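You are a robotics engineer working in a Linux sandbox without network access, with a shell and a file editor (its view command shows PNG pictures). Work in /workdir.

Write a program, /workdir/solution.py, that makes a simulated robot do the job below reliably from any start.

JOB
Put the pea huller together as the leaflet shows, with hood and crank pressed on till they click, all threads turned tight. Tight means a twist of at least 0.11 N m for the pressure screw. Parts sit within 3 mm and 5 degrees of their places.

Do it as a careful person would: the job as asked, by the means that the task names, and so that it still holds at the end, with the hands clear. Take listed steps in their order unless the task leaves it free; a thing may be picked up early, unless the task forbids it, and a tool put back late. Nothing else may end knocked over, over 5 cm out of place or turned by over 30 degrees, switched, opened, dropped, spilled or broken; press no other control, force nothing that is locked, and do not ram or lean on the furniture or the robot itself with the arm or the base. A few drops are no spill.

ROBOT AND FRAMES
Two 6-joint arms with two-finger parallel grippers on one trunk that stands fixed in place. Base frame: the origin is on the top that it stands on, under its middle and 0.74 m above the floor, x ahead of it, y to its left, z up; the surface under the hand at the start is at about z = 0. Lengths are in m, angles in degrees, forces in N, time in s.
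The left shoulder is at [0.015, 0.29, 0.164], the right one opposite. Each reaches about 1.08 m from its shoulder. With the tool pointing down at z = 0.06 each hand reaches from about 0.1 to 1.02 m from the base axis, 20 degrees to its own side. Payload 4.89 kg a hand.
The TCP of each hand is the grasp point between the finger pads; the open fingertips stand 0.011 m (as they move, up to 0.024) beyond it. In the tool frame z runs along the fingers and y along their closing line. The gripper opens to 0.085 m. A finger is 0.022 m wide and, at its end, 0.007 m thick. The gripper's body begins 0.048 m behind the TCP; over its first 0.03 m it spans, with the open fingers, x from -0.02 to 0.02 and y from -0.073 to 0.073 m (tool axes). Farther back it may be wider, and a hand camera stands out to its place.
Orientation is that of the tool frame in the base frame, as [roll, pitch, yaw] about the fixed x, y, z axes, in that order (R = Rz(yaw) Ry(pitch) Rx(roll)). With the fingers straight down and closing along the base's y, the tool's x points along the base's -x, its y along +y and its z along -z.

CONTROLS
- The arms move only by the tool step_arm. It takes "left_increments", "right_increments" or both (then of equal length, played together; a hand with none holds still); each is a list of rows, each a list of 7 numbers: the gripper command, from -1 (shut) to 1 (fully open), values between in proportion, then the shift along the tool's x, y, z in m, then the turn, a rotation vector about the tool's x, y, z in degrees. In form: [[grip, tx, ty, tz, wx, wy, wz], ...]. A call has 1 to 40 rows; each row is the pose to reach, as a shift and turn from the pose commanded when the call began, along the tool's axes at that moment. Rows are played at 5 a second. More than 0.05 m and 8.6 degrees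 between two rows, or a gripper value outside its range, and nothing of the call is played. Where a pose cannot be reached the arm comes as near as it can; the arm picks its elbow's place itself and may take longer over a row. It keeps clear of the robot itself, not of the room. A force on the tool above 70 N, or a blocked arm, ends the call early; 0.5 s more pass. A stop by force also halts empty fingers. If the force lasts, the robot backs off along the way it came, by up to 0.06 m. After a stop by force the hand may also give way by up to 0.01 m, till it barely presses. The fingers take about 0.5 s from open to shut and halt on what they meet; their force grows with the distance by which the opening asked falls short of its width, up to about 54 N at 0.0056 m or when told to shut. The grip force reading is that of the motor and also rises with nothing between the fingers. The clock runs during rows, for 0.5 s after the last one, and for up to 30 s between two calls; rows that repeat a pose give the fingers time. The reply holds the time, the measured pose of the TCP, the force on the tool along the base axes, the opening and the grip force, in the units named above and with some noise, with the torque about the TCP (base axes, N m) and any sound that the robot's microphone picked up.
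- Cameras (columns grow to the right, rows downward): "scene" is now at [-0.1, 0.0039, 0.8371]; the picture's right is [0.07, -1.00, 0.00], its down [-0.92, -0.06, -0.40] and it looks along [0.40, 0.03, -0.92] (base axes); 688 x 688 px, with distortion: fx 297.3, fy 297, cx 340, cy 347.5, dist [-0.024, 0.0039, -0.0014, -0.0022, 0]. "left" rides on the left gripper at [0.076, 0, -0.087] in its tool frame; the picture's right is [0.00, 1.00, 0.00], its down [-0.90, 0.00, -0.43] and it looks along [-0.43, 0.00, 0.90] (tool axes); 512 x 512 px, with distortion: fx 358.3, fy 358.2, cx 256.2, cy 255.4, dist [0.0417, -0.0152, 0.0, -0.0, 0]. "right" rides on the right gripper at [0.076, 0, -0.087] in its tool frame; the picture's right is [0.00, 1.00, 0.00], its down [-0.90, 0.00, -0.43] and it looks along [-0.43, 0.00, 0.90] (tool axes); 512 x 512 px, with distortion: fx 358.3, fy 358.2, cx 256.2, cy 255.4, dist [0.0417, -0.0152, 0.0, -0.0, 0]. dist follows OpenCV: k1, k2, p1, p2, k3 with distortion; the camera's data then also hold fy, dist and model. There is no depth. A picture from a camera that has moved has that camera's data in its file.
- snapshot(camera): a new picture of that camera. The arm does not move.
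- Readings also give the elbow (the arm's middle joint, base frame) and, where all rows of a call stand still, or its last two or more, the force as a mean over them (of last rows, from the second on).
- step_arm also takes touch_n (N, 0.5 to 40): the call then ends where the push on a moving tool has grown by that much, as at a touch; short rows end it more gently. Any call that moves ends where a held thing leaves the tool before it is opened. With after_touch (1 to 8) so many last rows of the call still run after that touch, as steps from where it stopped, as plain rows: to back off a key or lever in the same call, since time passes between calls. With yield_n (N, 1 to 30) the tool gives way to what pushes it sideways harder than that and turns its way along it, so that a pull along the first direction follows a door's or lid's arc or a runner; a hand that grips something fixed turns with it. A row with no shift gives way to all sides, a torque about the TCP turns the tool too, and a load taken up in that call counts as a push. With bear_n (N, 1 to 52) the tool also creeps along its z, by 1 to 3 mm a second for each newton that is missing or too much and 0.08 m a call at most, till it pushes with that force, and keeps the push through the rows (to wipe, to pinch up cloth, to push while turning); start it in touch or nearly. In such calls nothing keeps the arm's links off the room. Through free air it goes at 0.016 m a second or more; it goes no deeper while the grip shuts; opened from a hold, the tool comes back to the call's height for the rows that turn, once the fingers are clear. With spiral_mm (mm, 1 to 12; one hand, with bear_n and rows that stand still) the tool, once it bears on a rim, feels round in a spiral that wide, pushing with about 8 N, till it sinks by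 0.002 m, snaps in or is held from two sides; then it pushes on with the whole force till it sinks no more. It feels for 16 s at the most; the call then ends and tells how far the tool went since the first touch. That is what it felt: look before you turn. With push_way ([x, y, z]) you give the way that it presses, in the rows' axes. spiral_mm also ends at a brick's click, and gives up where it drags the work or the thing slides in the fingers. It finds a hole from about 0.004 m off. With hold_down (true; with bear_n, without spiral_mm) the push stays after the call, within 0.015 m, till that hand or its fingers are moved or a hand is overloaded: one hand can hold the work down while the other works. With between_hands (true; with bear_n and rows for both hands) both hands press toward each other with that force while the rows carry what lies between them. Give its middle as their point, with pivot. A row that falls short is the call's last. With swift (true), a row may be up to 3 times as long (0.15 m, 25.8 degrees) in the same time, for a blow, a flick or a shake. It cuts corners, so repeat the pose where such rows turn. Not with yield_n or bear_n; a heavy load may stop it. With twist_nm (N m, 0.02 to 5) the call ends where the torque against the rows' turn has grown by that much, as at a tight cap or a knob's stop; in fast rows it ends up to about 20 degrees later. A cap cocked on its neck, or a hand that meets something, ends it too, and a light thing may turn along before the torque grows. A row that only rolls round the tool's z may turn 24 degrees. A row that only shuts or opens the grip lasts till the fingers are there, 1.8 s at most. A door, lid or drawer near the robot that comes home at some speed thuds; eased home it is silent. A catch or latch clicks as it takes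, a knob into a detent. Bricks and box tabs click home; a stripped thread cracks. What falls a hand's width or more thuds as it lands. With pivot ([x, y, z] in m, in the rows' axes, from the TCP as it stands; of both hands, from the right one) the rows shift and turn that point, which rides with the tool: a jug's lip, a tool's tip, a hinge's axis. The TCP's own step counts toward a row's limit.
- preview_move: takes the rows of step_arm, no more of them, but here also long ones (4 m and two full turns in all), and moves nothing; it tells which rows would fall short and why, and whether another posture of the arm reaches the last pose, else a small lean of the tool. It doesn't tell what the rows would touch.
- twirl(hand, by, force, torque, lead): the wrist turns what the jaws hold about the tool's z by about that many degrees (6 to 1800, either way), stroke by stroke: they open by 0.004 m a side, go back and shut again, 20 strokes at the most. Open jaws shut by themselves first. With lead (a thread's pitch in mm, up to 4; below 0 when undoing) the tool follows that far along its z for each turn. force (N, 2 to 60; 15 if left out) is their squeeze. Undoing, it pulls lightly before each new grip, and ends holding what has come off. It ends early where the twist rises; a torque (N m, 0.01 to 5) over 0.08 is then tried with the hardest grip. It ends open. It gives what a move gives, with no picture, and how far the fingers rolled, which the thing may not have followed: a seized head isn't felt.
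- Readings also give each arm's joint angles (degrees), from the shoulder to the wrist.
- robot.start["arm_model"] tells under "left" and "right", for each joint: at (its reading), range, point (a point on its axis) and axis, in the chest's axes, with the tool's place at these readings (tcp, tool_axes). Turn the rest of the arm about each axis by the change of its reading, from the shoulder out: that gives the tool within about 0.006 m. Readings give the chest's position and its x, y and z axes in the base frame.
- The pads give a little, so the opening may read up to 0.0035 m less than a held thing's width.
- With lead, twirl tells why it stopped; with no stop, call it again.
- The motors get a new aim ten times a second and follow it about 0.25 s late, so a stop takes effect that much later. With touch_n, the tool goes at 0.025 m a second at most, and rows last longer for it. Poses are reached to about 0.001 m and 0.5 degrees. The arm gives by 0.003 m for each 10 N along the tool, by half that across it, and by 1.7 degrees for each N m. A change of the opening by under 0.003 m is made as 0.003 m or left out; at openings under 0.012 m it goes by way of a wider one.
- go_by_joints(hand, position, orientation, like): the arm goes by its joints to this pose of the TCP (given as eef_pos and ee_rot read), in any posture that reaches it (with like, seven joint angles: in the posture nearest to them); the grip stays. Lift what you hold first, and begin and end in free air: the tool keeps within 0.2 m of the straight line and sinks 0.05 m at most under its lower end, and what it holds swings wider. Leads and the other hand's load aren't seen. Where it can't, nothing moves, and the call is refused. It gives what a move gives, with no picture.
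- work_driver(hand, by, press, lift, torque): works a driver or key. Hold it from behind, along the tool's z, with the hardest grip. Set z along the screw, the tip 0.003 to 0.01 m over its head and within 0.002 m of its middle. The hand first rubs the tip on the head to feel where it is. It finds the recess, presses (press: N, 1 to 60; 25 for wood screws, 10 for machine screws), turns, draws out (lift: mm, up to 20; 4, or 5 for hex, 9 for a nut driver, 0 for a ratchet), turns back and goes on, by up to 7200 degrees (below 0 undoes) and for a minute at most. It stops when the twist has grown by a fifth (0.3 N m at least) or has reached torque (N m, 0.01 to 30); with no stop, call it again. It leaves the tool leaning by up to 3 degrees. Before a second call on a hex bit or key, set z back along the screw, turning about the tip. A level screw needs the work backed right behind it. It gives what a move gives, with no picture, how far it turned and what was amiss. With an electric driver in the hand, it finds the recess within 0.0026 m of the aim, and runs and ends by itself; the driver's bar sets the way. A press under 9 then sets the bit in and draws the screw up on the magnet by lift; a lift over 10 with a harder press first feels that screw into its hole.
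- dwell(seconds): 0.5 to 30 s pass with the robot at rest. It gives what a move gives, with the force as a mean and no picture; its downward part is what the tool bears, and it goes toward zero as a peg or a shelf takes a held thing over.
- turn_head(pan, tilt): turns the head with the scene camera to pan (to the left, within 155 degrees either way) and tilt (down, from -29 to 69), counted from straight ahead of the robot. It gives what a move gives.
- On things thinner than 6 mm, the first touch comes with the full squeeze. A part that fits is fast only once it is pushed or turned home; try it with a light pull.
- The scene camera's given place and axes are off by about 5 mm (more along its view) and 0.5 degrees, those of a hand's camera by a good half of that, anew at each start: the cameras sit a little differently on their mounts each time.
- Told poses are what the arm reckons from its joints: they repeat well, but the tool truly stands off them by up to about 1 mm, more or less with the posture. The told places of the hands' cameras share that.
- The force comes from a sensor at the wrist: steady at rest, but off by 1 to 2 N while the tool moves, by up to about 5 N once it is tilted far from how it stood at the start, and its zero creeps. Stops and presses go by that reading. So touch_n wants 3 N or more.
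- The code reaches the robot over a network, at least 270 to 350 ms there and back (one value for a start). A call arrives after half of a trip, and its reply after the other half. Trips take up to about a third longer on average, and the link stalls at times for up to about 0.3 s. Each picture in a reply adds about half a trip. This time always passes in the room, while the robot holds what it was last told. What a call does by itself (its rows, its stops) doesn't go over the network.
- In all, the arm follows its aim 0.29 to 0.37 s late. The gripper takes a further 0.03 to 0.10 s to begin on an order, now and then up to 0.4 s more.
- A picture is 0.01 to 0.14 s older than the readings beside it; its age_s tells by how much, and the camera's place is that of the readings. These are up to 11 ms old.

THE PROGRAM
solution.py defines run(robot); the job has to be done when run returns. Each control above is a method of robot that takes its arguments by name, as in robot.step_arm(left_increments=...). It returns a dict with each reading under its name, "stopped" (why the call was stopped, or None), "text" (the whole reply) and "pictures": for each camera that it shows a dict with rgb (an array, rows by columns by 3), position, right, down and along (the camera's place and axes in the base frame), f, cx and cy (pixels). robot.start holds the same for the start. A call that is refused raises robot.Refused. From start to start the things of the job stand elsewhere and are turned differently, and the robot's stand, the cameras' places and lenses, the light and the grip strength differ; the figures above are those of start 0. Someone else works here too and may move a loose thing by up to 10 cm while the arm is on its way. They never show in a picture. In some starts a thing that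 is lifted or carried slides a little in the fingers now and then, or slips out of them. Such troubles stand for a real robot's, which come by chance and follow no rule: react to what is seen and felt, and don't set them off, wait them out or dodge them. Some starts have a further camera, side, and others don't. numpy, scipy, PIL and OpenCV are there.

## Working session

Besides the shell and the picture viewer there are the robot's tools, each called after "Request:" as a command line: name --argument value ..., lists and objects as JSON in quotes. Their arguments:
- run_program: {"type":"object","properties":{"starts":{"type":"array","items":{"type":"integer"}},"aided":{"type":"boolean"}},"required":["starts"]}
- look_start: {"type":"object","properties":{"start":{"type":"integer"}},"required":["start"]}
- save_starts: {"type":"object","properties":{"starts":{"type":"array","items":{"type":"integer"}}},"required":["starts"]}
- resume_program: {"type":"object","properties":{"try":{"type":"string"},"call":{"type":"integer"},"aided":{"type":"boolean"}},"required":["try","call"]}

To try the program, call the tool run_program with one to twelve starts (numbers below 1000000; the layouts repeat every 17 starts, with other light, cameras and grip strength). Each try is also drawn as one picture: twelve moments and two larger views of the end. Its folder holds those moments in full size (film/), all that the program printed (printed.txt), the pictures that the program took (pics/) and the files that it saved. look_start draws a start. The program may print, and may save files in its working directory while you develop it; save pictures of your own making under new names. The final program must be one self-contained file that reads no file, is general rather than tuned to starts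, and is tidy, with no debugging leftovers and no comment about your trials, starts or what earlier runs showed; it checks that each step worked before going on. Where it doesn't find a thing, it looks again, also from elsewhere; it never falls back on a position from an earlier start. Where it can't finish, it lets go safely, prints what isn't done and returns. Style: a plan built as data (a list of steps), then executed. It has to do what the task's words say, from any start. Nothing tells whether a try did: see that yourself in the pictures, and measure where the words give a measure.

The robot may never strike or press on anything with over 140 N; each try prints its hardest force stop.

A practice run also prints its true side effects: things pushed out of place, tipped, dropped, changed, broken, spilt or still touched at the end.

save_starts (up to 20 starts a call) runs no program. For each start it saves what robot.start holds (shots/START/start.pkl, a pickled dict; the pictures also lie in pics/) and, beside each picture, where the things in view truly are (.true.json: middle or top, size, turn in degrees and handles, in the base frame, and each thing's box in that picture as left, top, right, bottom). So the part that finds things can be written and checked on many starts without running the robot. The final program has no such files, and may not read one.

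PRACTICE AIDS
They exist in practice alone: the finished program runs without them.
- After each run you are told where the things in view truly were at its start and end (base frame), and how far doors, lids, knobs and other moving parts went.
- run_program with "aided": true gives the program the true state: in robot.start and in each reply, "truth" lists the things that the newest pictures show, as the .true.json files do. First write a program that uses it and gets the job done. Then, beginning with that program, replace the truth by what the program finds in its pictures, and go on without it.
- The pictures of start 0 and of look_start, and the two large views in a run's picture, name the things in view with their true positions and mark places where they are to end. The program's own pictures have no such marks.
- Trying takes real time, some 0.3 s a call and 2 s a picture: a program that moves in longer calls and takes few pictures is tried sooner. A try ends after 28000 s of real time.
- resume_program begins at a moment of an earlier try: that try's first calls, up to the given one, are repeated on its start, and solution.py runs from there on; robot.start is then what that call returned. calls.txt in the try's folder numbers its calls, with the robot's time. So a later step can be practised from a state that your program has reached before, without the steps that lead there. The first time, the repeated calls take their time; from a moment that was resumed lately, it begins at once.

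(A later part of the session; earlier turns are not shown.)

```bash
cd /workdir; cat src/s8_job.py
```

```text
# ---------------------------------------------------------------- handling the parts

# A part is put in with a force, aiming so far beyond its place, and may stop so far short of it.
Touch = namedtuple("Touch", "force beyond short", defaults=(8, 3, 2.5))
Place = namedtuple("Place", "T way touch cost regrips", defaults=(Touch(5, short=8), 0, 0))
Choice = namedtuple("Choice", "arm start index grip spread aside place")
Hold = namedtuple("Hold", "T imprint")

# How much wider than a part the fingers open, the least room round the hand, and the price of making do with that.
SQUEEZES = (18, 6, 0), (18, 1.5, 0.7), (9, 1, 1.8)
RELEASE = 11  # How much wider than a part the fingers open to let it go.
SHOVE = 55  # How far a part is pushed out of a tight spot.
NUDGES = (0, 0), (1.2, 0), (-1.2, 0), (0, 1.2), (0, -1.2), (0, 0)  # Sideways tries for a part that sticks.
PUSHES = 16, 24, 32, 40, 46, 52, 52  # In N, for a part that has to click.
TORQUE, PITCH = 0.2, 2.0  # Of the pressure screws, in N m and mm.
ASIDES = [(0, 0)] + [pose(yaw=angle)[:2, 0] * far for far in (10, 20, 40, 60, 85) for angle in range(0, 360, 45)]
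RISE = 25, 45, 70, 100, 130  # The heights at which a way up is checked for room.
ATTEMPTS = 12  # For each step of the plan.


def way_out(aside, heights):
    """Shifts that take a part aside just above its ground, and then up."""
    low = [pose(*share * aside, 7) for share in (0.6, 1)] if any(aside) else []
    return low + [pose(*aside, z) for z in heights]


class Job(Scene):
    def __init__(self, robot):
        super().__init__(robot)
        self.failures = Counter()

    def shifted(self, T, offset):
        """T, shifted along the frame's axes."""
        return pose(*self.arm.frame[:3, :3] @ offset) @ T

    # -------- where a part can go

    def seats(self, part, step, arm):
        """The places of a part in the huller; only the nearest one if the part is almost there."""
        seats = [arm.frame @ seat @ twin for seat in step.seats for twin in KINDS[part.kind].twins]
        if self.at_seat(part, step):
            seats = [min(seats, key=lambda T: apart(T, part.T)[1])]
        way = step.way[-1:] if self.at_seat(part, step) else step.way
        return [Place(T, [self.shifted(T, offset) for offset in way], step.touch) for T in seats]

    def at_seat(self, part, step):
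        seats = [self.arm.frame @ seat @ twin for seat in step.seats for twin in KINDS[part.kind].twins]
        return any(gap < 28 and turn < 25 for gap, turn in (apart(T, part.T) for T in seats))

    def spots(self, part, arm):
        """Free places on the table, the cheaper the nearer to upright they bring a part."""
        grid = np.mgrid[120:421:20, -420:421:20, 10:11].reshape(3, -1).T
        bodies = [*self.obstacles(part), (BERTH, np.eye(4))]
        free = np.min([shape.distance(apply(inv(T), grid)) for shape, T in bodies], 0) - part.shape.radius
        price = (60 - free).clip(0) / 20 + norm(grid - part.centre, axis=1) / 300 + np.abs(grid[:, 1]) / 300
        price[(free < 5) | (np.abs(norm(grid[:, :2] - arm.shoulder, axis=1) - 480) > 180)] = np.inf
        places = []
        for _ in range(3):
            k = np.argmin(price)
            for stance, regrips in KINDS[part.kind].stances:
                centred = pose(*-apply(stance, part.shape.centre)[:2]) @ stance
                for T in [pose(*grid[k, :2], 0, yaw) @ centred for yaw in range(0, 360, 30)]:
                    places.append(Place(T, [pose(z=25) @ T], cost=price[k] + 15 * regrips, regrips=regrips))
            price[norm(grid - grid[k], axis=1) < 90] = np.inf
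        return places

    def options(self, part, T, places, dearest=np.inf):
        """For a part at T: the arms, grips and places that leave room for the hand, the easiest first."""
        kind, bodies = KINDS[part.kind], self.obstacles(part)
        starts, grips, options = T @ kind.twins, np.array([grip.T for grip in kind.grips]), []
        for arm in [arm for arm in self.arms if places[arm]]:
            picks = arm.effort(starts[:, None] @ grips) + 0.5 * (arm is not self.arm)
            puts = arm.effort(np.array([place.T for place in places[arm]])[:, None] @ grips)
            puts += [[place.cost] for place in places[arm]]
            for g in [g for g, grip in enumerate(kind.grips) if grip.cost < dearest]:
                for s, p in product(np.argsort(picks[:, g])[:9], np.argsort(puts[:, g])[:40]):
                    cost = picks[s, g] + puts[p, g] + kind.grips[g].cost + 0.6 * self.failures[part.kind, arm, g]
                    options += [(cost + extra, arm, g, s, p, *rest) for *rest, extra in SQUEEZES if cost < np.inf]

        @lru_cache(maxsize=None)
        def pick_room(arm, g, s, spread):
            T, width = starts[s] @ grips[g], kind.grips[g].width
            stages = (0, width), (0, width + spread), (-45, width + spread + 10), (-110, arm.WIDEST)
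            return least(arm.room(T @ pose(z=z), min(opening, arm.WIDEST), bodies) for z, opening in stages)

        @lru_cache(maxsize=None)
        def find_aside(arm, g, s):
            def free(T):
                return (clearance(part.shape, T, [*bodies, (BERTH, np.eye(4))]) > 0.5
                        and arm.room(T @ grips[g], kind.grips[g].width, bodies) > 0.5)

            clear = (aside for aside in ASIDES if all(free(shift @ starts[s]) for shift in way_out(aside, RISE)))
            return next(clear, None)

        @lru_cache(maxsize=None)
        def put_room(arm, g, p):
            T, width = places[arm][p].T @ grips[g], kind.grips[g].width
            stages = (0, width), (0, width + RELEASE), (-45, width + RELEASE)
            return least(arm.room(T @ pose(z=z), opening, bodies) for z, opening in stages)

        for _, arm, g, s, p, spread, margin in sorted(options, key=lambda option: option[0]):
            if (pick_room(arm, g, s, spread) > margin and straddles(part.kind, g, spread) and put_room(arm, g, p) > 0.5
                    and find_aside(arm, g, s) is not None):
                yield Choice(arm, starts[s], g, kind.grips[g], spread, find_aside(arm, g, s), places[arm][p])

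    def choose(self, part, places, dearest=np.inf):
        """The easiest option that the arm can reach and that is no dead end, or None."""
        known = {}

        def once(key, test):
            return known[key] if key in known else known.setdefault(key, test())

        def leads_on(place):
            better = {arm: [other for other in places[arm] if other.regrips < place.regrips] for arm in self.arms}
            return place.regrips == 0 or any(self.options(part, place.T, better))

        def reaches(arm, poses, hanging):
            self.use(arm)
            return arm.can_reach(poses, self.free_height(hanging))

        for choice in self.options(part, part.T, places, dearest):
            arm, place, grip = choice.arm, choice.place, choice.grip.T
            down, into = [choice.start @ grip @ pose(z=z) for z in (-110, 0)], [T @ grip for T in (*place.way, place.T)]
            if (once(place.T.tobytes(), lambda: leads_on(place))
                    and once((arm, down[-1].tobytes()), lambda: reaches(arm, down, 25))
                    and once((arm, into[-1].tobytes()), lambda: reaches(arm, into, 50))):
                return choice
            if len(known) > 80:
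                break
        return None

    # -------- moving a part

    def pick(self, part, grip, spread):
        """Looks at the part twice on the way down and grips it."""
        arm = self.arm
        self.confirm(part, self.visit(part.T @ grip.T @ pose(z=-110)), 10, rivals=not part.views)
        arm.asked_opening = grip.width + spread + 10
        arm.go(part.T @ grip.T @ pose(z=-45))
        self.confirm(part, arm.look(), 3)
        arm.asked_opening, T = grip.width + spread, part.T @ grip.T
        arm.go(T @ pose(z=-38), within=0.8)
        if arm.feel(T, 8, pace=5) > 2:
            raise Trouble("the fingers met something on their way down")
        arm.grasp(grip.width)
        held = twist(step_between(arm.T, T) * (1, 0, 1, 0, 1, 0)) @ inv(grip.T)
        return Hold(held, imprint(part.shape, held, arm.look()))

    def in_hand(self, part, hold):
        """The part's pose in the hand, corrected if it has slid since it was gripped."""
        distance, likeness = slide(hold.imprint, imprint(part.shape, hold.T, self.arm.look()))
        if likeness < 0.15:
            raise Trouble("it has turned in the fingers")
        return pose(z=distance) @ hold.T

    def carry(self, part, held, T):
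        """Carries the part over everything to T."""
        arm = self.arm
        hanging = max(hand[2, 3] - part.shape.heights(hand @ held)[0] for hand in (arm.T, T @ inv(held)))
        arm.travel(T @ inv(held), self.free_height(max(hanging, 30)))

    def lower(self, part, hold, place, way):
        """Takes the part along a way and into its place by touch, trying a little to each side if it sticks."""
        arm, held, gate, touch = self.arm, hold.T, place.way[-1], place.touch
        inward = unit(place.T[:3, 3] - gate[:3, 3])
        for a, b in NUDGES:
            nudge = pose(a, b, 0) if abs(inward[2]) > 0.5 else pose(a, 0, b)
            held = self.in_hand(part, hold) if way else held
            for T in way:
                arm.go(nudge @ T @ inv(held), within=0.6 if T is gate else 1.5)
            aim = pose(*touch.beyond * inward) @ nudge @ place.T
            if arm.feel(aim @ inv(held), touch.force) - touch.beyond < touch.short:
                part.T = arm.T @ held
                return
            arm.go(nudge @ gate @ inv(held), pace=10, within=4)
            way = [gate]
        raise Trouble("it did not go into its place")

    def transfer(self, part, hold, choice):
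        """Takes a gripped part out and over to its place; one that will not go in is carried back."""
        arm, way, origin = self.arm, choice.place.way, part.T
        for shift in way_out(choice.aside, (25,)):
            if arm.feel(shift @ origin @ inv(hold.T), 15, pace=8) > 5:
                raise Trouble("it is caught on something")
        try:
            self.carry(part, hold.T, pose(z=10) @ way[0])
            self.lower(part, hold, choice.place, way)
        except Trouble:
            if arm.holding:
                for T in way[-2::-1] if apart(arm.T @ hold.T, way[-1])[0] < 20 else ():
                    arm.go(T @ inv(hold.T))
                self.carry(part, hold.T, pose(*choice.aside, 40) @ origin)
            raise

    def move(self, part, choice, near=False):
        """Brings a part to a place and keeps hold of it; one that is `near` it is not lifted first."""
        self.use(choice.arm)
        self.failures[part.kind, choice.arm, choice.index] += 1
        part.T = choice.start
        hold = self.pick(part, choice.grip, choice.spread)
        self.things.remove(part)
        if near:
            self.lower(part, hold, choice.place, [])
        else:
            self.transfer(part, hold, choice)
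        self.failures[part.kind, choice.arm, choice.index] -= 1
        self.things.append(part)
        part.aloft, part.views = False, []

    def bring(self, part, step):
        """Brings a part into the huller, by way of the table where no one grip does that."""
        for _ in range(5):
            near, seats = self.at_seat(part, step), {arm: self.seats(part, step, arm) for arm in self.arms}
            choice = (near or not part.aloft) and self.choose(part, seats, MAKESHIFT)
            if choice:
                self.move(part, choice, near)
                return choice.grip
            choice = self.choose(part, {arm: self.spots(part, arm) for arm in self.arms})
            if not choice:
                self.shove(part)
                break
            self.move(part, choice)
            part.T = choice.place.T
            self.arm.let_go(choice.grip.width + RELEASE)
        raise Trouble("no grip reached it")

    def shove(self, part):
        """Pushes a part along its ground with the shut fingers, the way that gains the most room."""
        bodies, corners = self.obstacles(part), apply(part.T, part.shape.corners)

        def room(way, distance):
            return clearance(part.shape, pose(*distance * way) @ part.T, bodies, 60)

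        ways = [pose(yaw=angle)[:3, 0] for angle in range(0, 360, 30)]
        for way in sorted(ways, key=lambda way: -room(way, SHOVE)):
            if room(way, SHOVE) > 10 and room(way, 10) > min(room(way, 0), 0) - 1:
                behind = part.centre - way * (np.max((part.centre - corners) @ way) + 18)
                poses = [tool(*behind[:2], corners[:, 2].min() + 3 + lean / 5, look, lean) @ pose(z=-fingertip(0))
                         for look in range(0, 360, 45) for lean in (0, 20, 40)]
                to_frame = inv(self.arm.frame)
                with suppress(Trouble):
                    T = self.approach(part, to_frame @ np.array(poses), 0, to_frame[:3, :3] @ way * SHOVE)
                    if self.arm.feel(T, 5, pace=5) < 3:
                        self.arm.feel(pose(*SHOVE * way) @ T, 6)
                    return

    # -------- the ways to finish a step

    def approach(self, part, poses, opening, onward=(0, 0, 0)):
        """Stops short of the easiest of some tool poses, given in the frame, that leaves room to shift onward."""
        bodies = self.obstacles(part)
        options = [(arm.effort(T) + apart(arm.T, T)[1] / 100 + 2 * (arm is not self.arm), arm, T)
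                   for arm in self.arms for T in arm.frame @ np.array(poses)]
        for effort, arm, T in sorted(options, key=lambda option: option[0]):
            way = [T @ pose(z=-35), T, self.shifted(T, onward)]
            above = [pose(z=z) @ way[0] for z in RISE]
            if effort < np.inf and least(arm.room(stage, opening, bodies) for stage in way + above) > 1:
                self.use(arm)
                if arm.can_reach(way, self.free_height()):
                    arm.grip(opening)
                    if apart(arm.T, T)[0] > 60 or apart(arm.T, T)[1] > 30:
                        arm.travel(way[0], self.free_height())
                    arm.go(T @ pose(z=-30), within=0.8)
                    return T
        raise Trouble("no hand gets at it")

    def press(self, way):
        """Pushes harder and harder till the part is heard to click home."""
        way = self.arm.frame[:3, :3] @ way
        for force in PUSHES:
            if self.sounds[-1:] in (["snap"], ["click"]):
                break
            self.arm.bear(way, force)
        self.arm.bear(way, 2)
        if self.sounds[-1:] not in (["snap"], ["click"]):
            raise Trouble("it did not click")

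    def set_down(self, part, step, grip):
        self.arm.let_go(grip.width + RELEASE)

    def snap_hood(self, part, step, grip):
        """Presses on the middle of the hood with the fingertips."""
        self.arm.let_go(grip.width + RELEASE)
        top = part.shape.heights(step.settled)[1] + fingertip(0)
        T = self.approach(part, [tool(0, 0, top, look) for look in range(0, 360, 90)], 0)
        self.arm.feel(pose(z=-4) @ T, 5, pace=4)
        self.press((0, 0, -1))
        self.arm.go(pose(z=40) @ T, pace=10, within=4)

    def tighten(self, part, step, grip):
        """Turns a screw in by its knob, gripped straight from above, till it is tight."""
        knob = tool(*step.settled[:2, 3], part.T[2, 3] + 15.5 + fingertip(25.4))
        if tilt(self.arm.T) > 2 or apart(self.arm.T, self.arm.frame @ knob)[0] > 2.5:
            self.arm.let_go(grip.width + RELEASE)
            T = self.approach(part, [knob @ pose(yaw=yaw) for yaw in range(0, 360, 45)], 44)
            self.arm.feel(T, 8, pace=5)
            self.arm.grasp(25.4)
        tight = any(self.arm.twirl(TORQUE, PITCH) for _ in range(5))
        self.arm.let_go(44)
        if not tight:
            raise Trouble("it did not turn tight")

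    def snap_crank(self, part, step, grip):
        """Pushes the crank home, then leads its handle round with a fingertip till it hangs down."""
        self.press((0, 1, 0))
        self.arm.let_go(grip.width + RELEASE)
        spoke = (inv(self.arm.frame) @ part.T)[:3, 0]
        start = np.degrees(np.arctan2(spoke[0], -spoke[2]))
        side = np.copysign(1, start)
        angles = np.linspace(start + 5 * side, 2 * side, int(abs(start) / 5) + 2)
        tips = [apply(step.settled @ pose(pitch=-angle), (55, -50, 10 * side)) + (7.2 * side, 0, 0) for angle in angles]
        poses = [tool(*tips[0], 90, lean) @ pose(z=-fingertip(0)) for lean in (15, 25, 35)]
        T = self.approach(part, poses, 0, tips[-1] - tips[0])
        self.arm.feel(T, 8, pace=5)
        self.arm.play([self.shifted(T, tip - tips[0]) for tip in tips + tips[-1:]], touch_n=20)
        self.arm.go(self.shifted(self.arm.aim, (5 * side, 0, 0)) @ pose(z=-45), within=4)

    # -------- one step of the plan

    def in_place(self, part):
        """Looks at a fitted part from two sides and, in doubt, from more."""
        distance = 170 + part.shape.radius
        return any(self.sits(part, self.look_around(part.centre, distance, count, part)) for count in (2, 3))

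    def back_off(self):
        """Sets down what is held, lets go, draws the hand back till there is room above it, and lifts it."""
        arm = self.arm

        def can_rise(T):
            return least(arm.room(pose(z=z) @ T, arm.opening, self.obstacles()) for z in RISE) > 0

        if arm.holding:
            with suppress(Trouble):
                arm.feel(at_height(arm.aim, 10), 5, pace=8)
        with suppress(Trouble):
            arm.grip(min(arm.opening + RELEASE, arm.WIDEST))
        with suppress(Trouble):
            stops = [arm.aim @ pose(z=-distance) for distance in (30, 60, 110)]
            arm.play(line(arm.aim, next(filter(can_rise, stops), stops[0]), pace=10))
        with suppress(Trouble):
            arm.rise(self.free_height())

    def perform(self, step, point=None):
        """Fits one part and checks it; with a `point`, a part that was fitted there before and is in doubt.

        After any trouble the part is sought afresh, starting where it was last known to be.
        """
        self.sounds.clear()
        finished = point is not None
        loose = [thing for thing in self.things if thing.kind == step.kind and not thing.step]
        part = loose[0] if loose and not finished else None
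        for _ in range(ATTEMPTS):
            try:
                part = part or self.seek(step.kind, step.seats, point)
                if finished and part.shape.mismatch(part.T, self.arm.frame @ step.settled) < 3:
                    part.fit(step, self.arm.frame)
                    return
                finished = False
                self.review(step.covers)
                step.finish(self, part, step, self.bring(part, step))
                finished = True
                part.fit(step, self.arm.frame)
                if not self.in_place(part):
                    raise Trouble("it does not sit in its place")
                return
            except Trouble as trouble:
                print(f"The {step.kind}: {trouble}. Looking again.")
                if part:
                    point = part.centre if part in self.things else at_height(self.arm.T, 20)[:3, 3]
                self.things, part = [thing for thing in self.things if thing is not part], None
                self.back_off()
        raise Trouble(f"the {step.kind} could not be fitted")

    def review(self, kinds):
        """Looks the fitted parts of some kinds over, and fits again what has come out of its place."""
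        parts = [thing for thing in self.things if thing.step and thing.kind in kinds]
        if not parts:
            return
        middle = np.mean([part.centre for part in parts], 0)
        radius = max(norm(part.centre - middle) + part.shape.radius for part in parts)
        views = self.look_around(middle, 170 + radius, 2, *parts)
        for part in [part for part in parts if not self.sits(part, views, if_hidden=True)]:
            if not self.in_place(part):
                print(f"The {part.kind} seems to have left its place.")
                self.things.remove(part)
                self.perform(part.step, part.centre)

    def stand_down(self):
        self.back_off()
        for arm in self.in_turn():
            try:
                arm.park()
            except Trouble as trouble:
                print(f"While clearing the hands: {trouble}.")


# ---------------------------------------------------------------- the plan

class Step:
    """A part, its seat in the frame, and the way there as offsets from the seat.

    It goes in by `touch`, then `finish` takes over and leaves it as `settled`. `turns` are further angles about the
    rollers' axis at which it goes on. It `covers` some earlier parts, which are therefore checked once more first.
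    """

    def __init__(self, kind, seat, way, touch=Touch(), finish=Job.set_down, settled=None, turns=(), covers=()):
        self.kind, self.way, self.touch, self.finish, self.covers = kind, way, touch, finish, covers
        self.seats = [seat @ pose(pitch=turn) for turn in (0, *turns)]
        self.settled = seat if settled is None else settled


# A block is not pressed down, since that would lever up the other end of the black roller.
PLAN = [
    Step("pan", pose(-67.7, 0, 8), [(-30, 0, 140), (-30, 0, 16), (0, 0, 14)], Touch(force=5)),
    Step("white roller", pose(0, 0, 80), [(0, 0, 68)]),
    Step("black roller", pose(0, 0, 110), [(0, 0, 38)]),
    Step("block", pose(0, -57, 116), [(0, 0, 26)], Touch(beyond=0)),
    Step("block", pose(0, 57, 116), [(0, 0, 26)], Touch(beyond=0)),
    Step("chute", pose(-34, 0, 67.5), [(0, 0, 34)], settled=pose(-34, 0, 67.7, pitch=-3.2), covers=("pan", "block")),
    Step("hood", pose(0, 0, 128), [(0, 0, 26)], Touch(short=3.5), Job.snap_hood, covers=("black roller", "block")),
    Step("screw", pose(0, -57, 147), [(0, 0, 20)], Touch(force=4, short=8), Job.tighten),
    Step("screw", pose(0, 57, 147), [(0, 0, 20)], Touch(force=4, short=8), Job.tighten),
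    Step("crank", pose(0, -71, 80), [(0, -26, 0)], Touch(force=6, short=4), Job.snap_crank,
         settled=pose(0, -71, 80, pitch=90), turns=range(15, 181, 15)),
]
IN_SIGHT_AT_THE_END = "pan", "chute", "hood", "screw", "crank"


def run(robot):
    job = Job(robot)
    try:
        job.survey()
        for step in PLAN:
            job.perform(step)
        job.review(IN_SIGHT_AT_THE_END)
    except Exception as trouble:
        left = [step.kind for step in PLAN if not any(thing.step is step for thing in job.things)]
        print(f"Stopped: {trouble}. Not done: {', '.join(left) or 'the last check'}.")
    job.stand_down()
```

```bash
cd /workdir; cat src/s7_scene.py; sed -n 245,265p runs/029_start60/calls.txt | cut -c1-200
```

```text
# ---------------------------------------------------------------- knowing where things are

class Missing(Exception):
    """A thing that no view shows."""


# Places of the hand (x, y to its own side, z), with the bearing and the lean of its camera.
TOURS = ([(400, 520, 330, 0, -20), (400, 170, 330, 0, -20), (170, 170, 330, 0, -20)],
         [(330, 0, 300, 0, 0), (150, 200, 300, -90, -10), (330, 330, 300, 90, 0), (150, 700, 330, 0, -25),
          (-50, 200, 330, 0, -20)])
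# The camera's bearing, lean and distance for measuring the frame.
FRAME_VIEWS = ((-150, 0, 300), (-90, 20, 360), (-45, 10, 280), (0, -10, 490),
               (0, 0, 320), (45, 10, 280), (90, 20, 360), (150, 0, 300))


def facing(point, look, lean, distance):
    """The tool pose from which the camera has a point in view at a distance, clear of the fingers."""
    return tool(*point, look, lean) @ pose(*-CAMERA[:3, 3]) @ CAMERA @ pose(0, 0.1 * distance, -distance) @ inv(CAMERA)


class Scene:
    def __init__(self, robot):
        self.sounds, self.things = [], []
        self.arms = [Arm(robot, side, self.sounds) for side in ("right", "left")]
        self.arm, self.table = self.arms[0], np.array([[-1500, -1500], [1500, 1500]])

    def bodies(self, *but):
        return [(thing.shape, thing.T) for thing in self.things if thing not in but]

    def obstacles(self, *but):
        return self.bodies(*but) + [(ROBOT, np.eye(4)), (WALL, pose(self.table[1, 0]))]

    def free_height(self, hanging=25):
        """The height at which the TCP passes over the huller with something hanging below it."""
        tops = [thing.shape.heights(thing.T)[1] for thing in self.things if thing.kind != "leaflet"]
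        return max([140, *tops]) + 30 + hanging

    def in_turn(self):
        """Both arms, the one that is at work first."""
        return sorted(self.arms, key=lambda arm: arm is not self.arm)

    def use(self, arm):
        """Makes way for an arm by parking the other one."""
        for other in self.arms:
            if other is not arm:
                other.park()
        self.arm = arm

    def visit(self, T):
        if self.arm.asked_opening < self.arm.WIDEST:
            self.arm.rise(self.free_height())
        self.arm.asked_opening = self.arm.WIDEST
        self.arm.travel(T, self.free_height())
        return self.arm.look()

    def visit_all(self, poses):
        return [self.visit(T) for T in poses if self.arm.can_reach([T], self.free_height())]

    def tour(self, arm, places):
        self.use(arm)
        return self.visit_all([tool(x, arm.sign * y, z, arm.sign * look, lean) for x, y, z, look, lean in places])

    def tours(self, places):
        return [view for arm in self.in_turn() for view in self.tour(arm, places)]

    def search(self, kind, views, *but):
        return Search(SHAPES[kind], views, self.bodies(*but), self.table)

    def note(self, kind, views):
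        """Adds a thing that stands upright in the views."""
        found = self.search(kind, views).find(stances_of(kind)[:1])
        if found.convinces():
            self.things.append(Thing(kind, found))
        return found.convinces()

    def survey(self):
        """Both arms look over the table and measure the frame; then all that shows is noted."""
        views, spots = [], np.zeros((0, 2))
        for arm in self.arms:
            own = self.tour(arm, TOURS[0])
            spots = np.vstack([spots, measure_table(arm, own)])
            self.table = np.percentile(spots, (0.05, 99.95), axis=0) + [[-5], [5]]
            views += own
            if not (self.things or self.note("frame", views) or self.note("frame", self.tour(arm, TOURS[1]))):
                raise Missing("the frame was not found")
            views += self.measure_frame()
        missing = [kind for kind in STOCK if not self.note(kind, views)]
        if missing:
            views += self.tours(TOURS[1])
            for kind in missing:
                self.note(kind, views)

    def measure_frame(self):
        """Views of the frame from all sides tell where it stands for this arm, and how its camera sits."""
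        arm, frame = self.arm, self.things[0]
        poses = [frame.T @ facing((-30, 0, 70), *view) for view in FRAME_VIEWS]
        views = self.visit_all(sorted((T for T in poses if arm.effort(T) < np.inf), key=lambda T: arm.posture(T)[2]))
        arm.frame, agreed = calibrate(arm, frame.T, views)
        if len(views) < 2 or agreed < 0.5:
            raise Trouble("the frame could not be measured")
        frame.T = arm.frame
        return views

    def look_around(self, point, distance, count, *but):
        """Slanted views of a point from different sides, as near and as unhindered as there is room for."""
        cloud, bodies, options, views = point + 14 * np.vstack([np.eye(3), -np.eye(3)[:2]]), self.obstacles(), [], []
        leans = (15, 0), (-10, 0.7)
        for arm, look, (lean, price), extra in product(self.arms, range(0, 360, 45), leans, (0, 60, 120)):
            T = facing(point, look, lean, distance + extra)
            if arm.effort(T) < np.inf and arm.room(T, arm.WIDEST, bodies) > 20:
                eye = apply(T, CAMERA[:3, 3])
                blind = hidden(eye, cloud, [*self.obstacles(*but), (UPPER_ARM, arm.links(T)[0])]).mean()
                options.append([price + extra / 100 + 0.3 * arm.effort(T) + 4 * blind, arm, T, unit(eye - point)])
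        while options and len(views) < count:
            options.sort(key=lambda option: option[0] + 1.5 * (option[1] is not self.arm))
            _, arm, T, way = options.pop(0)
            self.use(arm)
            if arm.can_reach([T], self.free_height()):
                views.append(self.visit(T))
                for option in options:
                    option[0] += max(3 - 3.3 * norm(option[3] - way), 0)
        return views

    def sight(self, kind, views, seats, around=None):
        """The best pose of a part in the views: in its seat, lying on the table or anywhere else."""
        search = self.search(kind, views)
        seated = [search.refine(self.arm.frame @ seat, True, 0) for seat in seats]
        return search.find(stances_of(kind), True, around, known=seated)

    def seek(self, kind, seats, point=None):
        """Looks for a part round a point and then all over the table, and examines the likeliest spot closely."""
        rounds = [lambda: self.look_around(point, 340, 2)] if point is not None else []
        rounds += [lambda places=places: self.tours(places) for places in TOURS]
        for look in rounds:
            views, spot = look(), None
            for close in False, True, True:
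                views = self.look_around(spot, 170 + SHAPES[kind].radius, 3) if close else views
                found = self.sight(kind, views, seats, spot) if views else None
                if found is None or found.colour < 0.2:
                    break
                if close and found.convinces():
                    self.things.append(Thing(kind, found, views))
                    return self.things[-1]
                spot = apply(found.T, SHAPES[kind].centre)
        raise Missing(f"the {kind} was not found")

    def confirm(self, part, view, leeway, rivals=False):
        """Measures a part anew; it has to lie as it was thought to, and no rival pose may suit the view better."""
        search = self.search(part.kind, [view], part)
        T = self.search(part.kind, [view, *part.views[:2]], part).refine(part.T, True).T if part.aloft else part.T
        found = search.refine(T, doubt=-4 / part.shape.radius)
        if not found.convinces(0.42) or part.shape.mismatch(found.T, part.T) > leeway:
            raise Trouble("it does not lie where it was seen")
        if rivals:
            rival = search.find(stances_of(part.kind), False, part.centre, 30, [found])
            if part.shape.mismatch(rival.T, found.T) > 3:
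                raise Trouble("it may lie another way round")
        part.T = T if part.aloft else found.T

    def sits(self, part, views, if_hidden=False):
        """Whether the views show a fitted part in its place."""
        seat = self.arm.frame @ part.step.settled
        T, edges = fit(part.shape, seat, views, (2,) * 6, others=self.bodies(part))
        if extent(edges) < 30:
            return if_hidden
        return agreement(edges) > 0.6 and part.shape.mismatch(T, seat) < 4
245 506.4 s step_arm
246 507.7 s step_arm
247 510.4 s step_arm
248 512.4 s step_arm
249 513.8 s step_arm
250 514.6 s preview_move
251 515.8 s step_arm
252 519.0 s step_arm
253 519.4 s snapshot
254 520.0 s preview_move
255 525.0 s step_arm
256 526.5 s step_arm
257 526.9 s snapshot
258 532.6 s step_arm
259 538.5 s step_arm
260 543.8 s step_arm
261 544.2 s preview_move
262 544.7 s preview_move
263 545.0 s preview_move
264 550.9 s step_arm
265 553.1 s step_arm
```

Request:
resume_program --try "runs/029_start60" --call 257

```text
start 60: the program ran to its end; ended at 1844 s after 538 calls; force stops 0; side effects: none; picture: runs/030_start60/film.png
truly, at the start (base frame, m): pea pan middle [0.297, 0.325, 0.018], turned 93.0 degrees; white drive roller middle [0.284, -0.078, 0.023], turned 74.0 degrees; black rubber roller middle [0.348, -0.066, 0.023], turned 15.0 degrees; bearing block middle [0.143, -0.087, 0.015], turned 25.0 degrees; bearing block middle [0.203, -0.088, 0.015], turned 134.0 degrees; huller hood middle [0.331, 0.47, 0.013], turned -80.0 degrees; pressure screw middle [0.381, -0.241, 0.014], turned -169.0 degrees; pressure screw middle [0.053, -0.252, 0.014], turned -164.0 degrees; huller crank middle [0.105, -0.002, 0.01], turned 5.0 degrees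; huller leaflet middle [0.522, 0.229, 0.133], turned -89.0 degrees; roller rest middle [0.316, -0.066, 0.007], turned -90.0 degrees
truly, at the end (base frame, m): pea pan middle [0.153, 0.15, 0.026], turned -90.0 degrees; white drive roller middle [0.24, 0.139, 0.08], turned 180.0 degrees; feed chute middle [0.185, 0.15, 0.086], turned -90.0 degrees; huller hood middle [0.24, 0.15, 0.141], turned 90.0 degrees; pressure screw middle [0.24, 0.093, 0.161], turned -158.0 degrees; pressure screw middle [0.24, 0.207, 0.161], turned -113.0 degrees; huller crank middle [0.24, 0.043, 0.052], turned 177.0 degrees
  NOT SITTING block
  NOT SITTING block
  NOT SITTING block
The block seems to have left its place.
The hood: it slipped out of the fingers
  SLID crank 13.2
  SLID crank 11.8
  SLID crank 11.2
  SLID crank 10.2
The crank: it slipped out of the fingers
```

View /workdir/runs/030_start60/film.png

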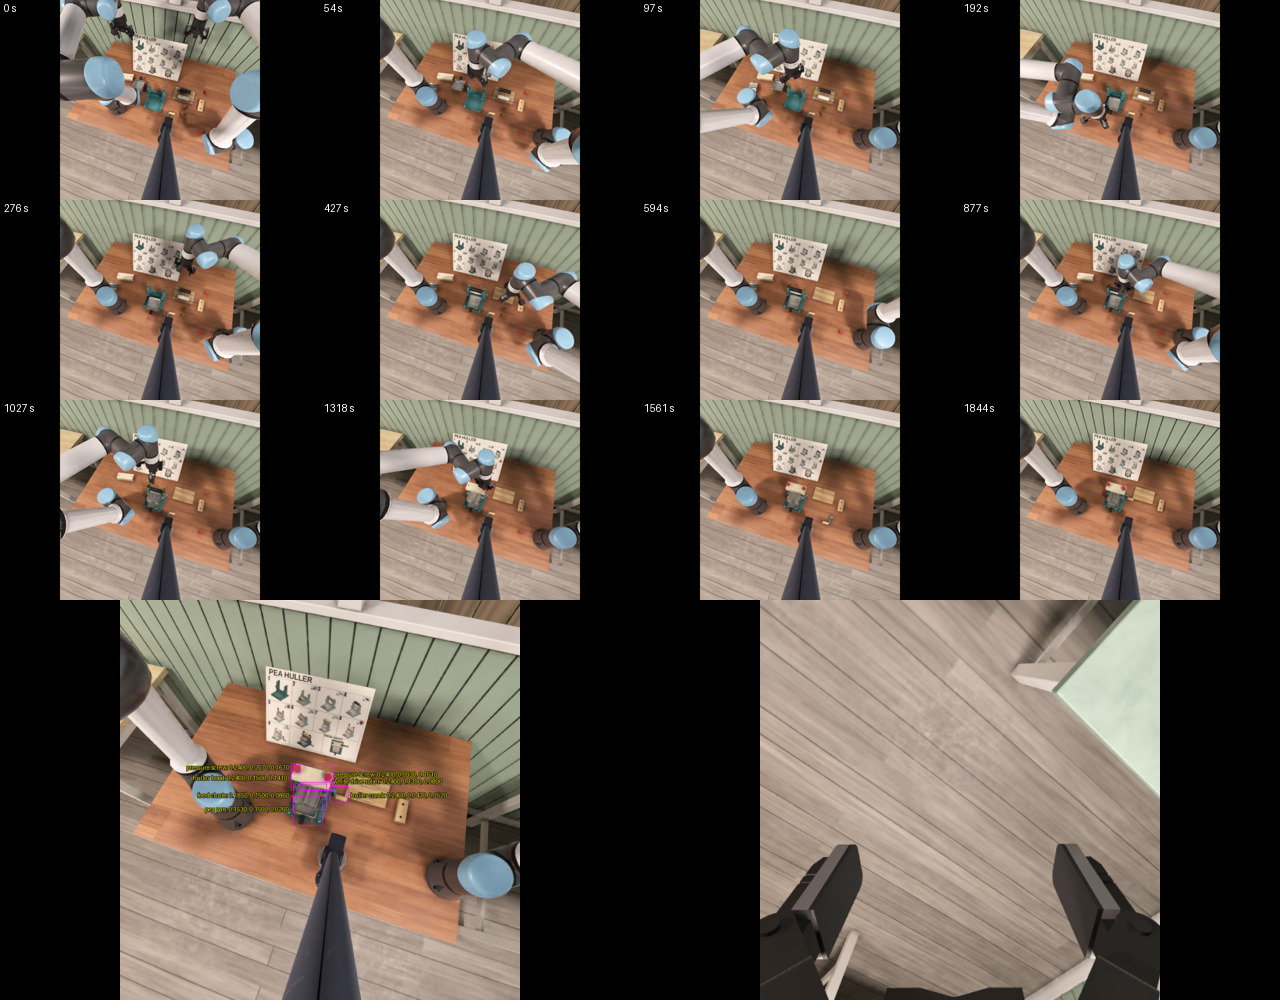

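```bash
cd /workdir; grep -n -E "SLID|NOT SIT|^The |>> (review|seek|lower|pick)|snap|torque" runs/030_start60/log.txt | cut -c1-220; cat runs/030_start60/printed.txt | tail -20
```

```text
78:>> review real 467 cpu 84
89:  NOT SITTING block
102:  NOT SITTING block
117:  NOT SITTING block
118:The block seems to have left its place.
119:>> seek_block real 508 cpu 87
143:>> review real 555 cpu 110
148:>> pick_block real 564 cpu 111
165:>> lower_block real 583 cpu 113
168:  SLIDE in_hand_block 0.0 0.72
183:>> pick_block real 600 cpu 113
200:>> lower_block real 622 cpu 115
203:  SLIDE in_hand_block 0.0 0.64
228:>> pick_chute real 647 cpu 117
247:>> lower_chute real 675 cpu 118
250:  SLIDE in_hand_chute 0.0 0.66
262:>> pick_chute real 687 cpu 119
278:>> lower_chute real 708 cpu 121
281:  SLIDE in_hand_chute 0.0 0.71
299:>> review real 726 cpu 122
318:>> pick_hood real 739 cpu 123
333:The hood: it slipped out of the fingers. Looking again.
337:>> seek_hood real 761 cpu 125
362:>> review real 804 cpu 141
381:>> pick_hood real 821 cpu 142
396:>> lower_hood real 842 cpu 142
399:  SLIDE in_hand_hood 0.25 0.71
414:[301] 1197s l n6 {'bear_n': 32} [239.7 150.  177.9] [179.9   0.   90.1] F[-7.5  5.  33.4] w0.0/40 heard: snap
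428:>> review real 875 cpu 143
433:>> pick_screw real 876 cpu 143
450:>> lower_screw real 893 cpu 145
453:  SLIDE in_hand_screw 0.0 0.75
459:[333] 1318s l n0 {'by': 1440, 'force': 15, 'torque': 0.2, 'lead': 2.0} [240.3  93.  185.6] [-179.8   -0.5   -9.9] F[-0.2 -0.1  0.5] w38.1/0 fingers rolled: 1040.0 strokes: 7
460:[334] 1340s l n0 {'by': 1440, 'force': 15, 'torque': 0.2, 'lead': 2.0} [240.3  93.1 185.3] [ 179.9    0.7 -173.5] F[-0.5  0.5  0.7] w38.1/0 fingers rolled: 29.0 strokes: 2 stopped: the twist at the wrist rose to the 
473:>> review real 974 cpu 146
478:>> pick_screw real 975 cpu 146
494:>> lower_screw real 995 cpu 147
497:  SLIDE in_hand_screw 0.0 0.74
503:[364] 1459s l n0 {'by': 1440, 'force': 15, 'torque': 0.2, 'lead': 2.0} [239.9 207.2 186.4] [180.    0.   10.2] F[-0.8  0.1  0.6] w38.1/0 fingers rolled: 1040.0 strokes: 7
504:[365] 1481s l n0 {'by': 1440, 'force': 15, 'torque': 0.2, 'lead': 2.0} [239.5 207.2 186.3] [-179.2    0.4 -153.1] F[-0.7  0.5  0.2] w38.1/0 fingers rolled: 29.0 strokes: 2 stopped: the twist at the wrist rose to the 
517:>> review real 1079 cpu 148
524:>> pick_crank real 1082 cpu 149
542:>> lower_crank real 1107 cpu 150
545:  SLIDE in_hand_crank 0.0 0.44
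560:>> pick_crank real 1128 cpu 150
578:>> lower_crank real 1154 cpu 151
581:  SLIDE in_hand_crank 13.25 0.25
582:  SLID crank 13.2
590:  SLIDE in_hand_crank 11.75 0.4
591:  SLID crank 11.8
599:  SLIDE in_hand_crank 11.25 0.35
600:  SLID crank 11.2
609:  SLIDE in_hand_crank 10.25 0.31
610:  SLID crank 10.2
616:The crank: it slipped out of the fingers. Looking again.
621:>> seek_crank real 1190 cpu 152
670:>> review real 1226 cpu 162
675:>> pick_crank real 1231 cpu 163
693:>> lower_crank real 1254 cpu 164
696:  SLIDE in_hand_crank 0.0 0.7
706:>> pick_crank real 1263 cpu 165
723:>> lower_crank real 1283 cpu 165
726:  SLIDE in_hand_crank 0.0 0.6
732:[509] 1776s r n6 {'bear_n': 24} [295.8  30.4  97.9] [-179.9   -1.3  -89.2] F[  4.6 -24.4   2.6] w19.9/49 heard: snap
753:>> review real 1321 cpu 166
  NOT SITTING block
  NOT SITTING block
  NOT SITTING block
The block seems to have left its place.
The hood: it slipped out of the fingers
  SLID crank 13.2
  SLID crank 11.8
  SLID crank 11.2
  SLID crank 10.2
The crank: it slipped out of the fingers
```

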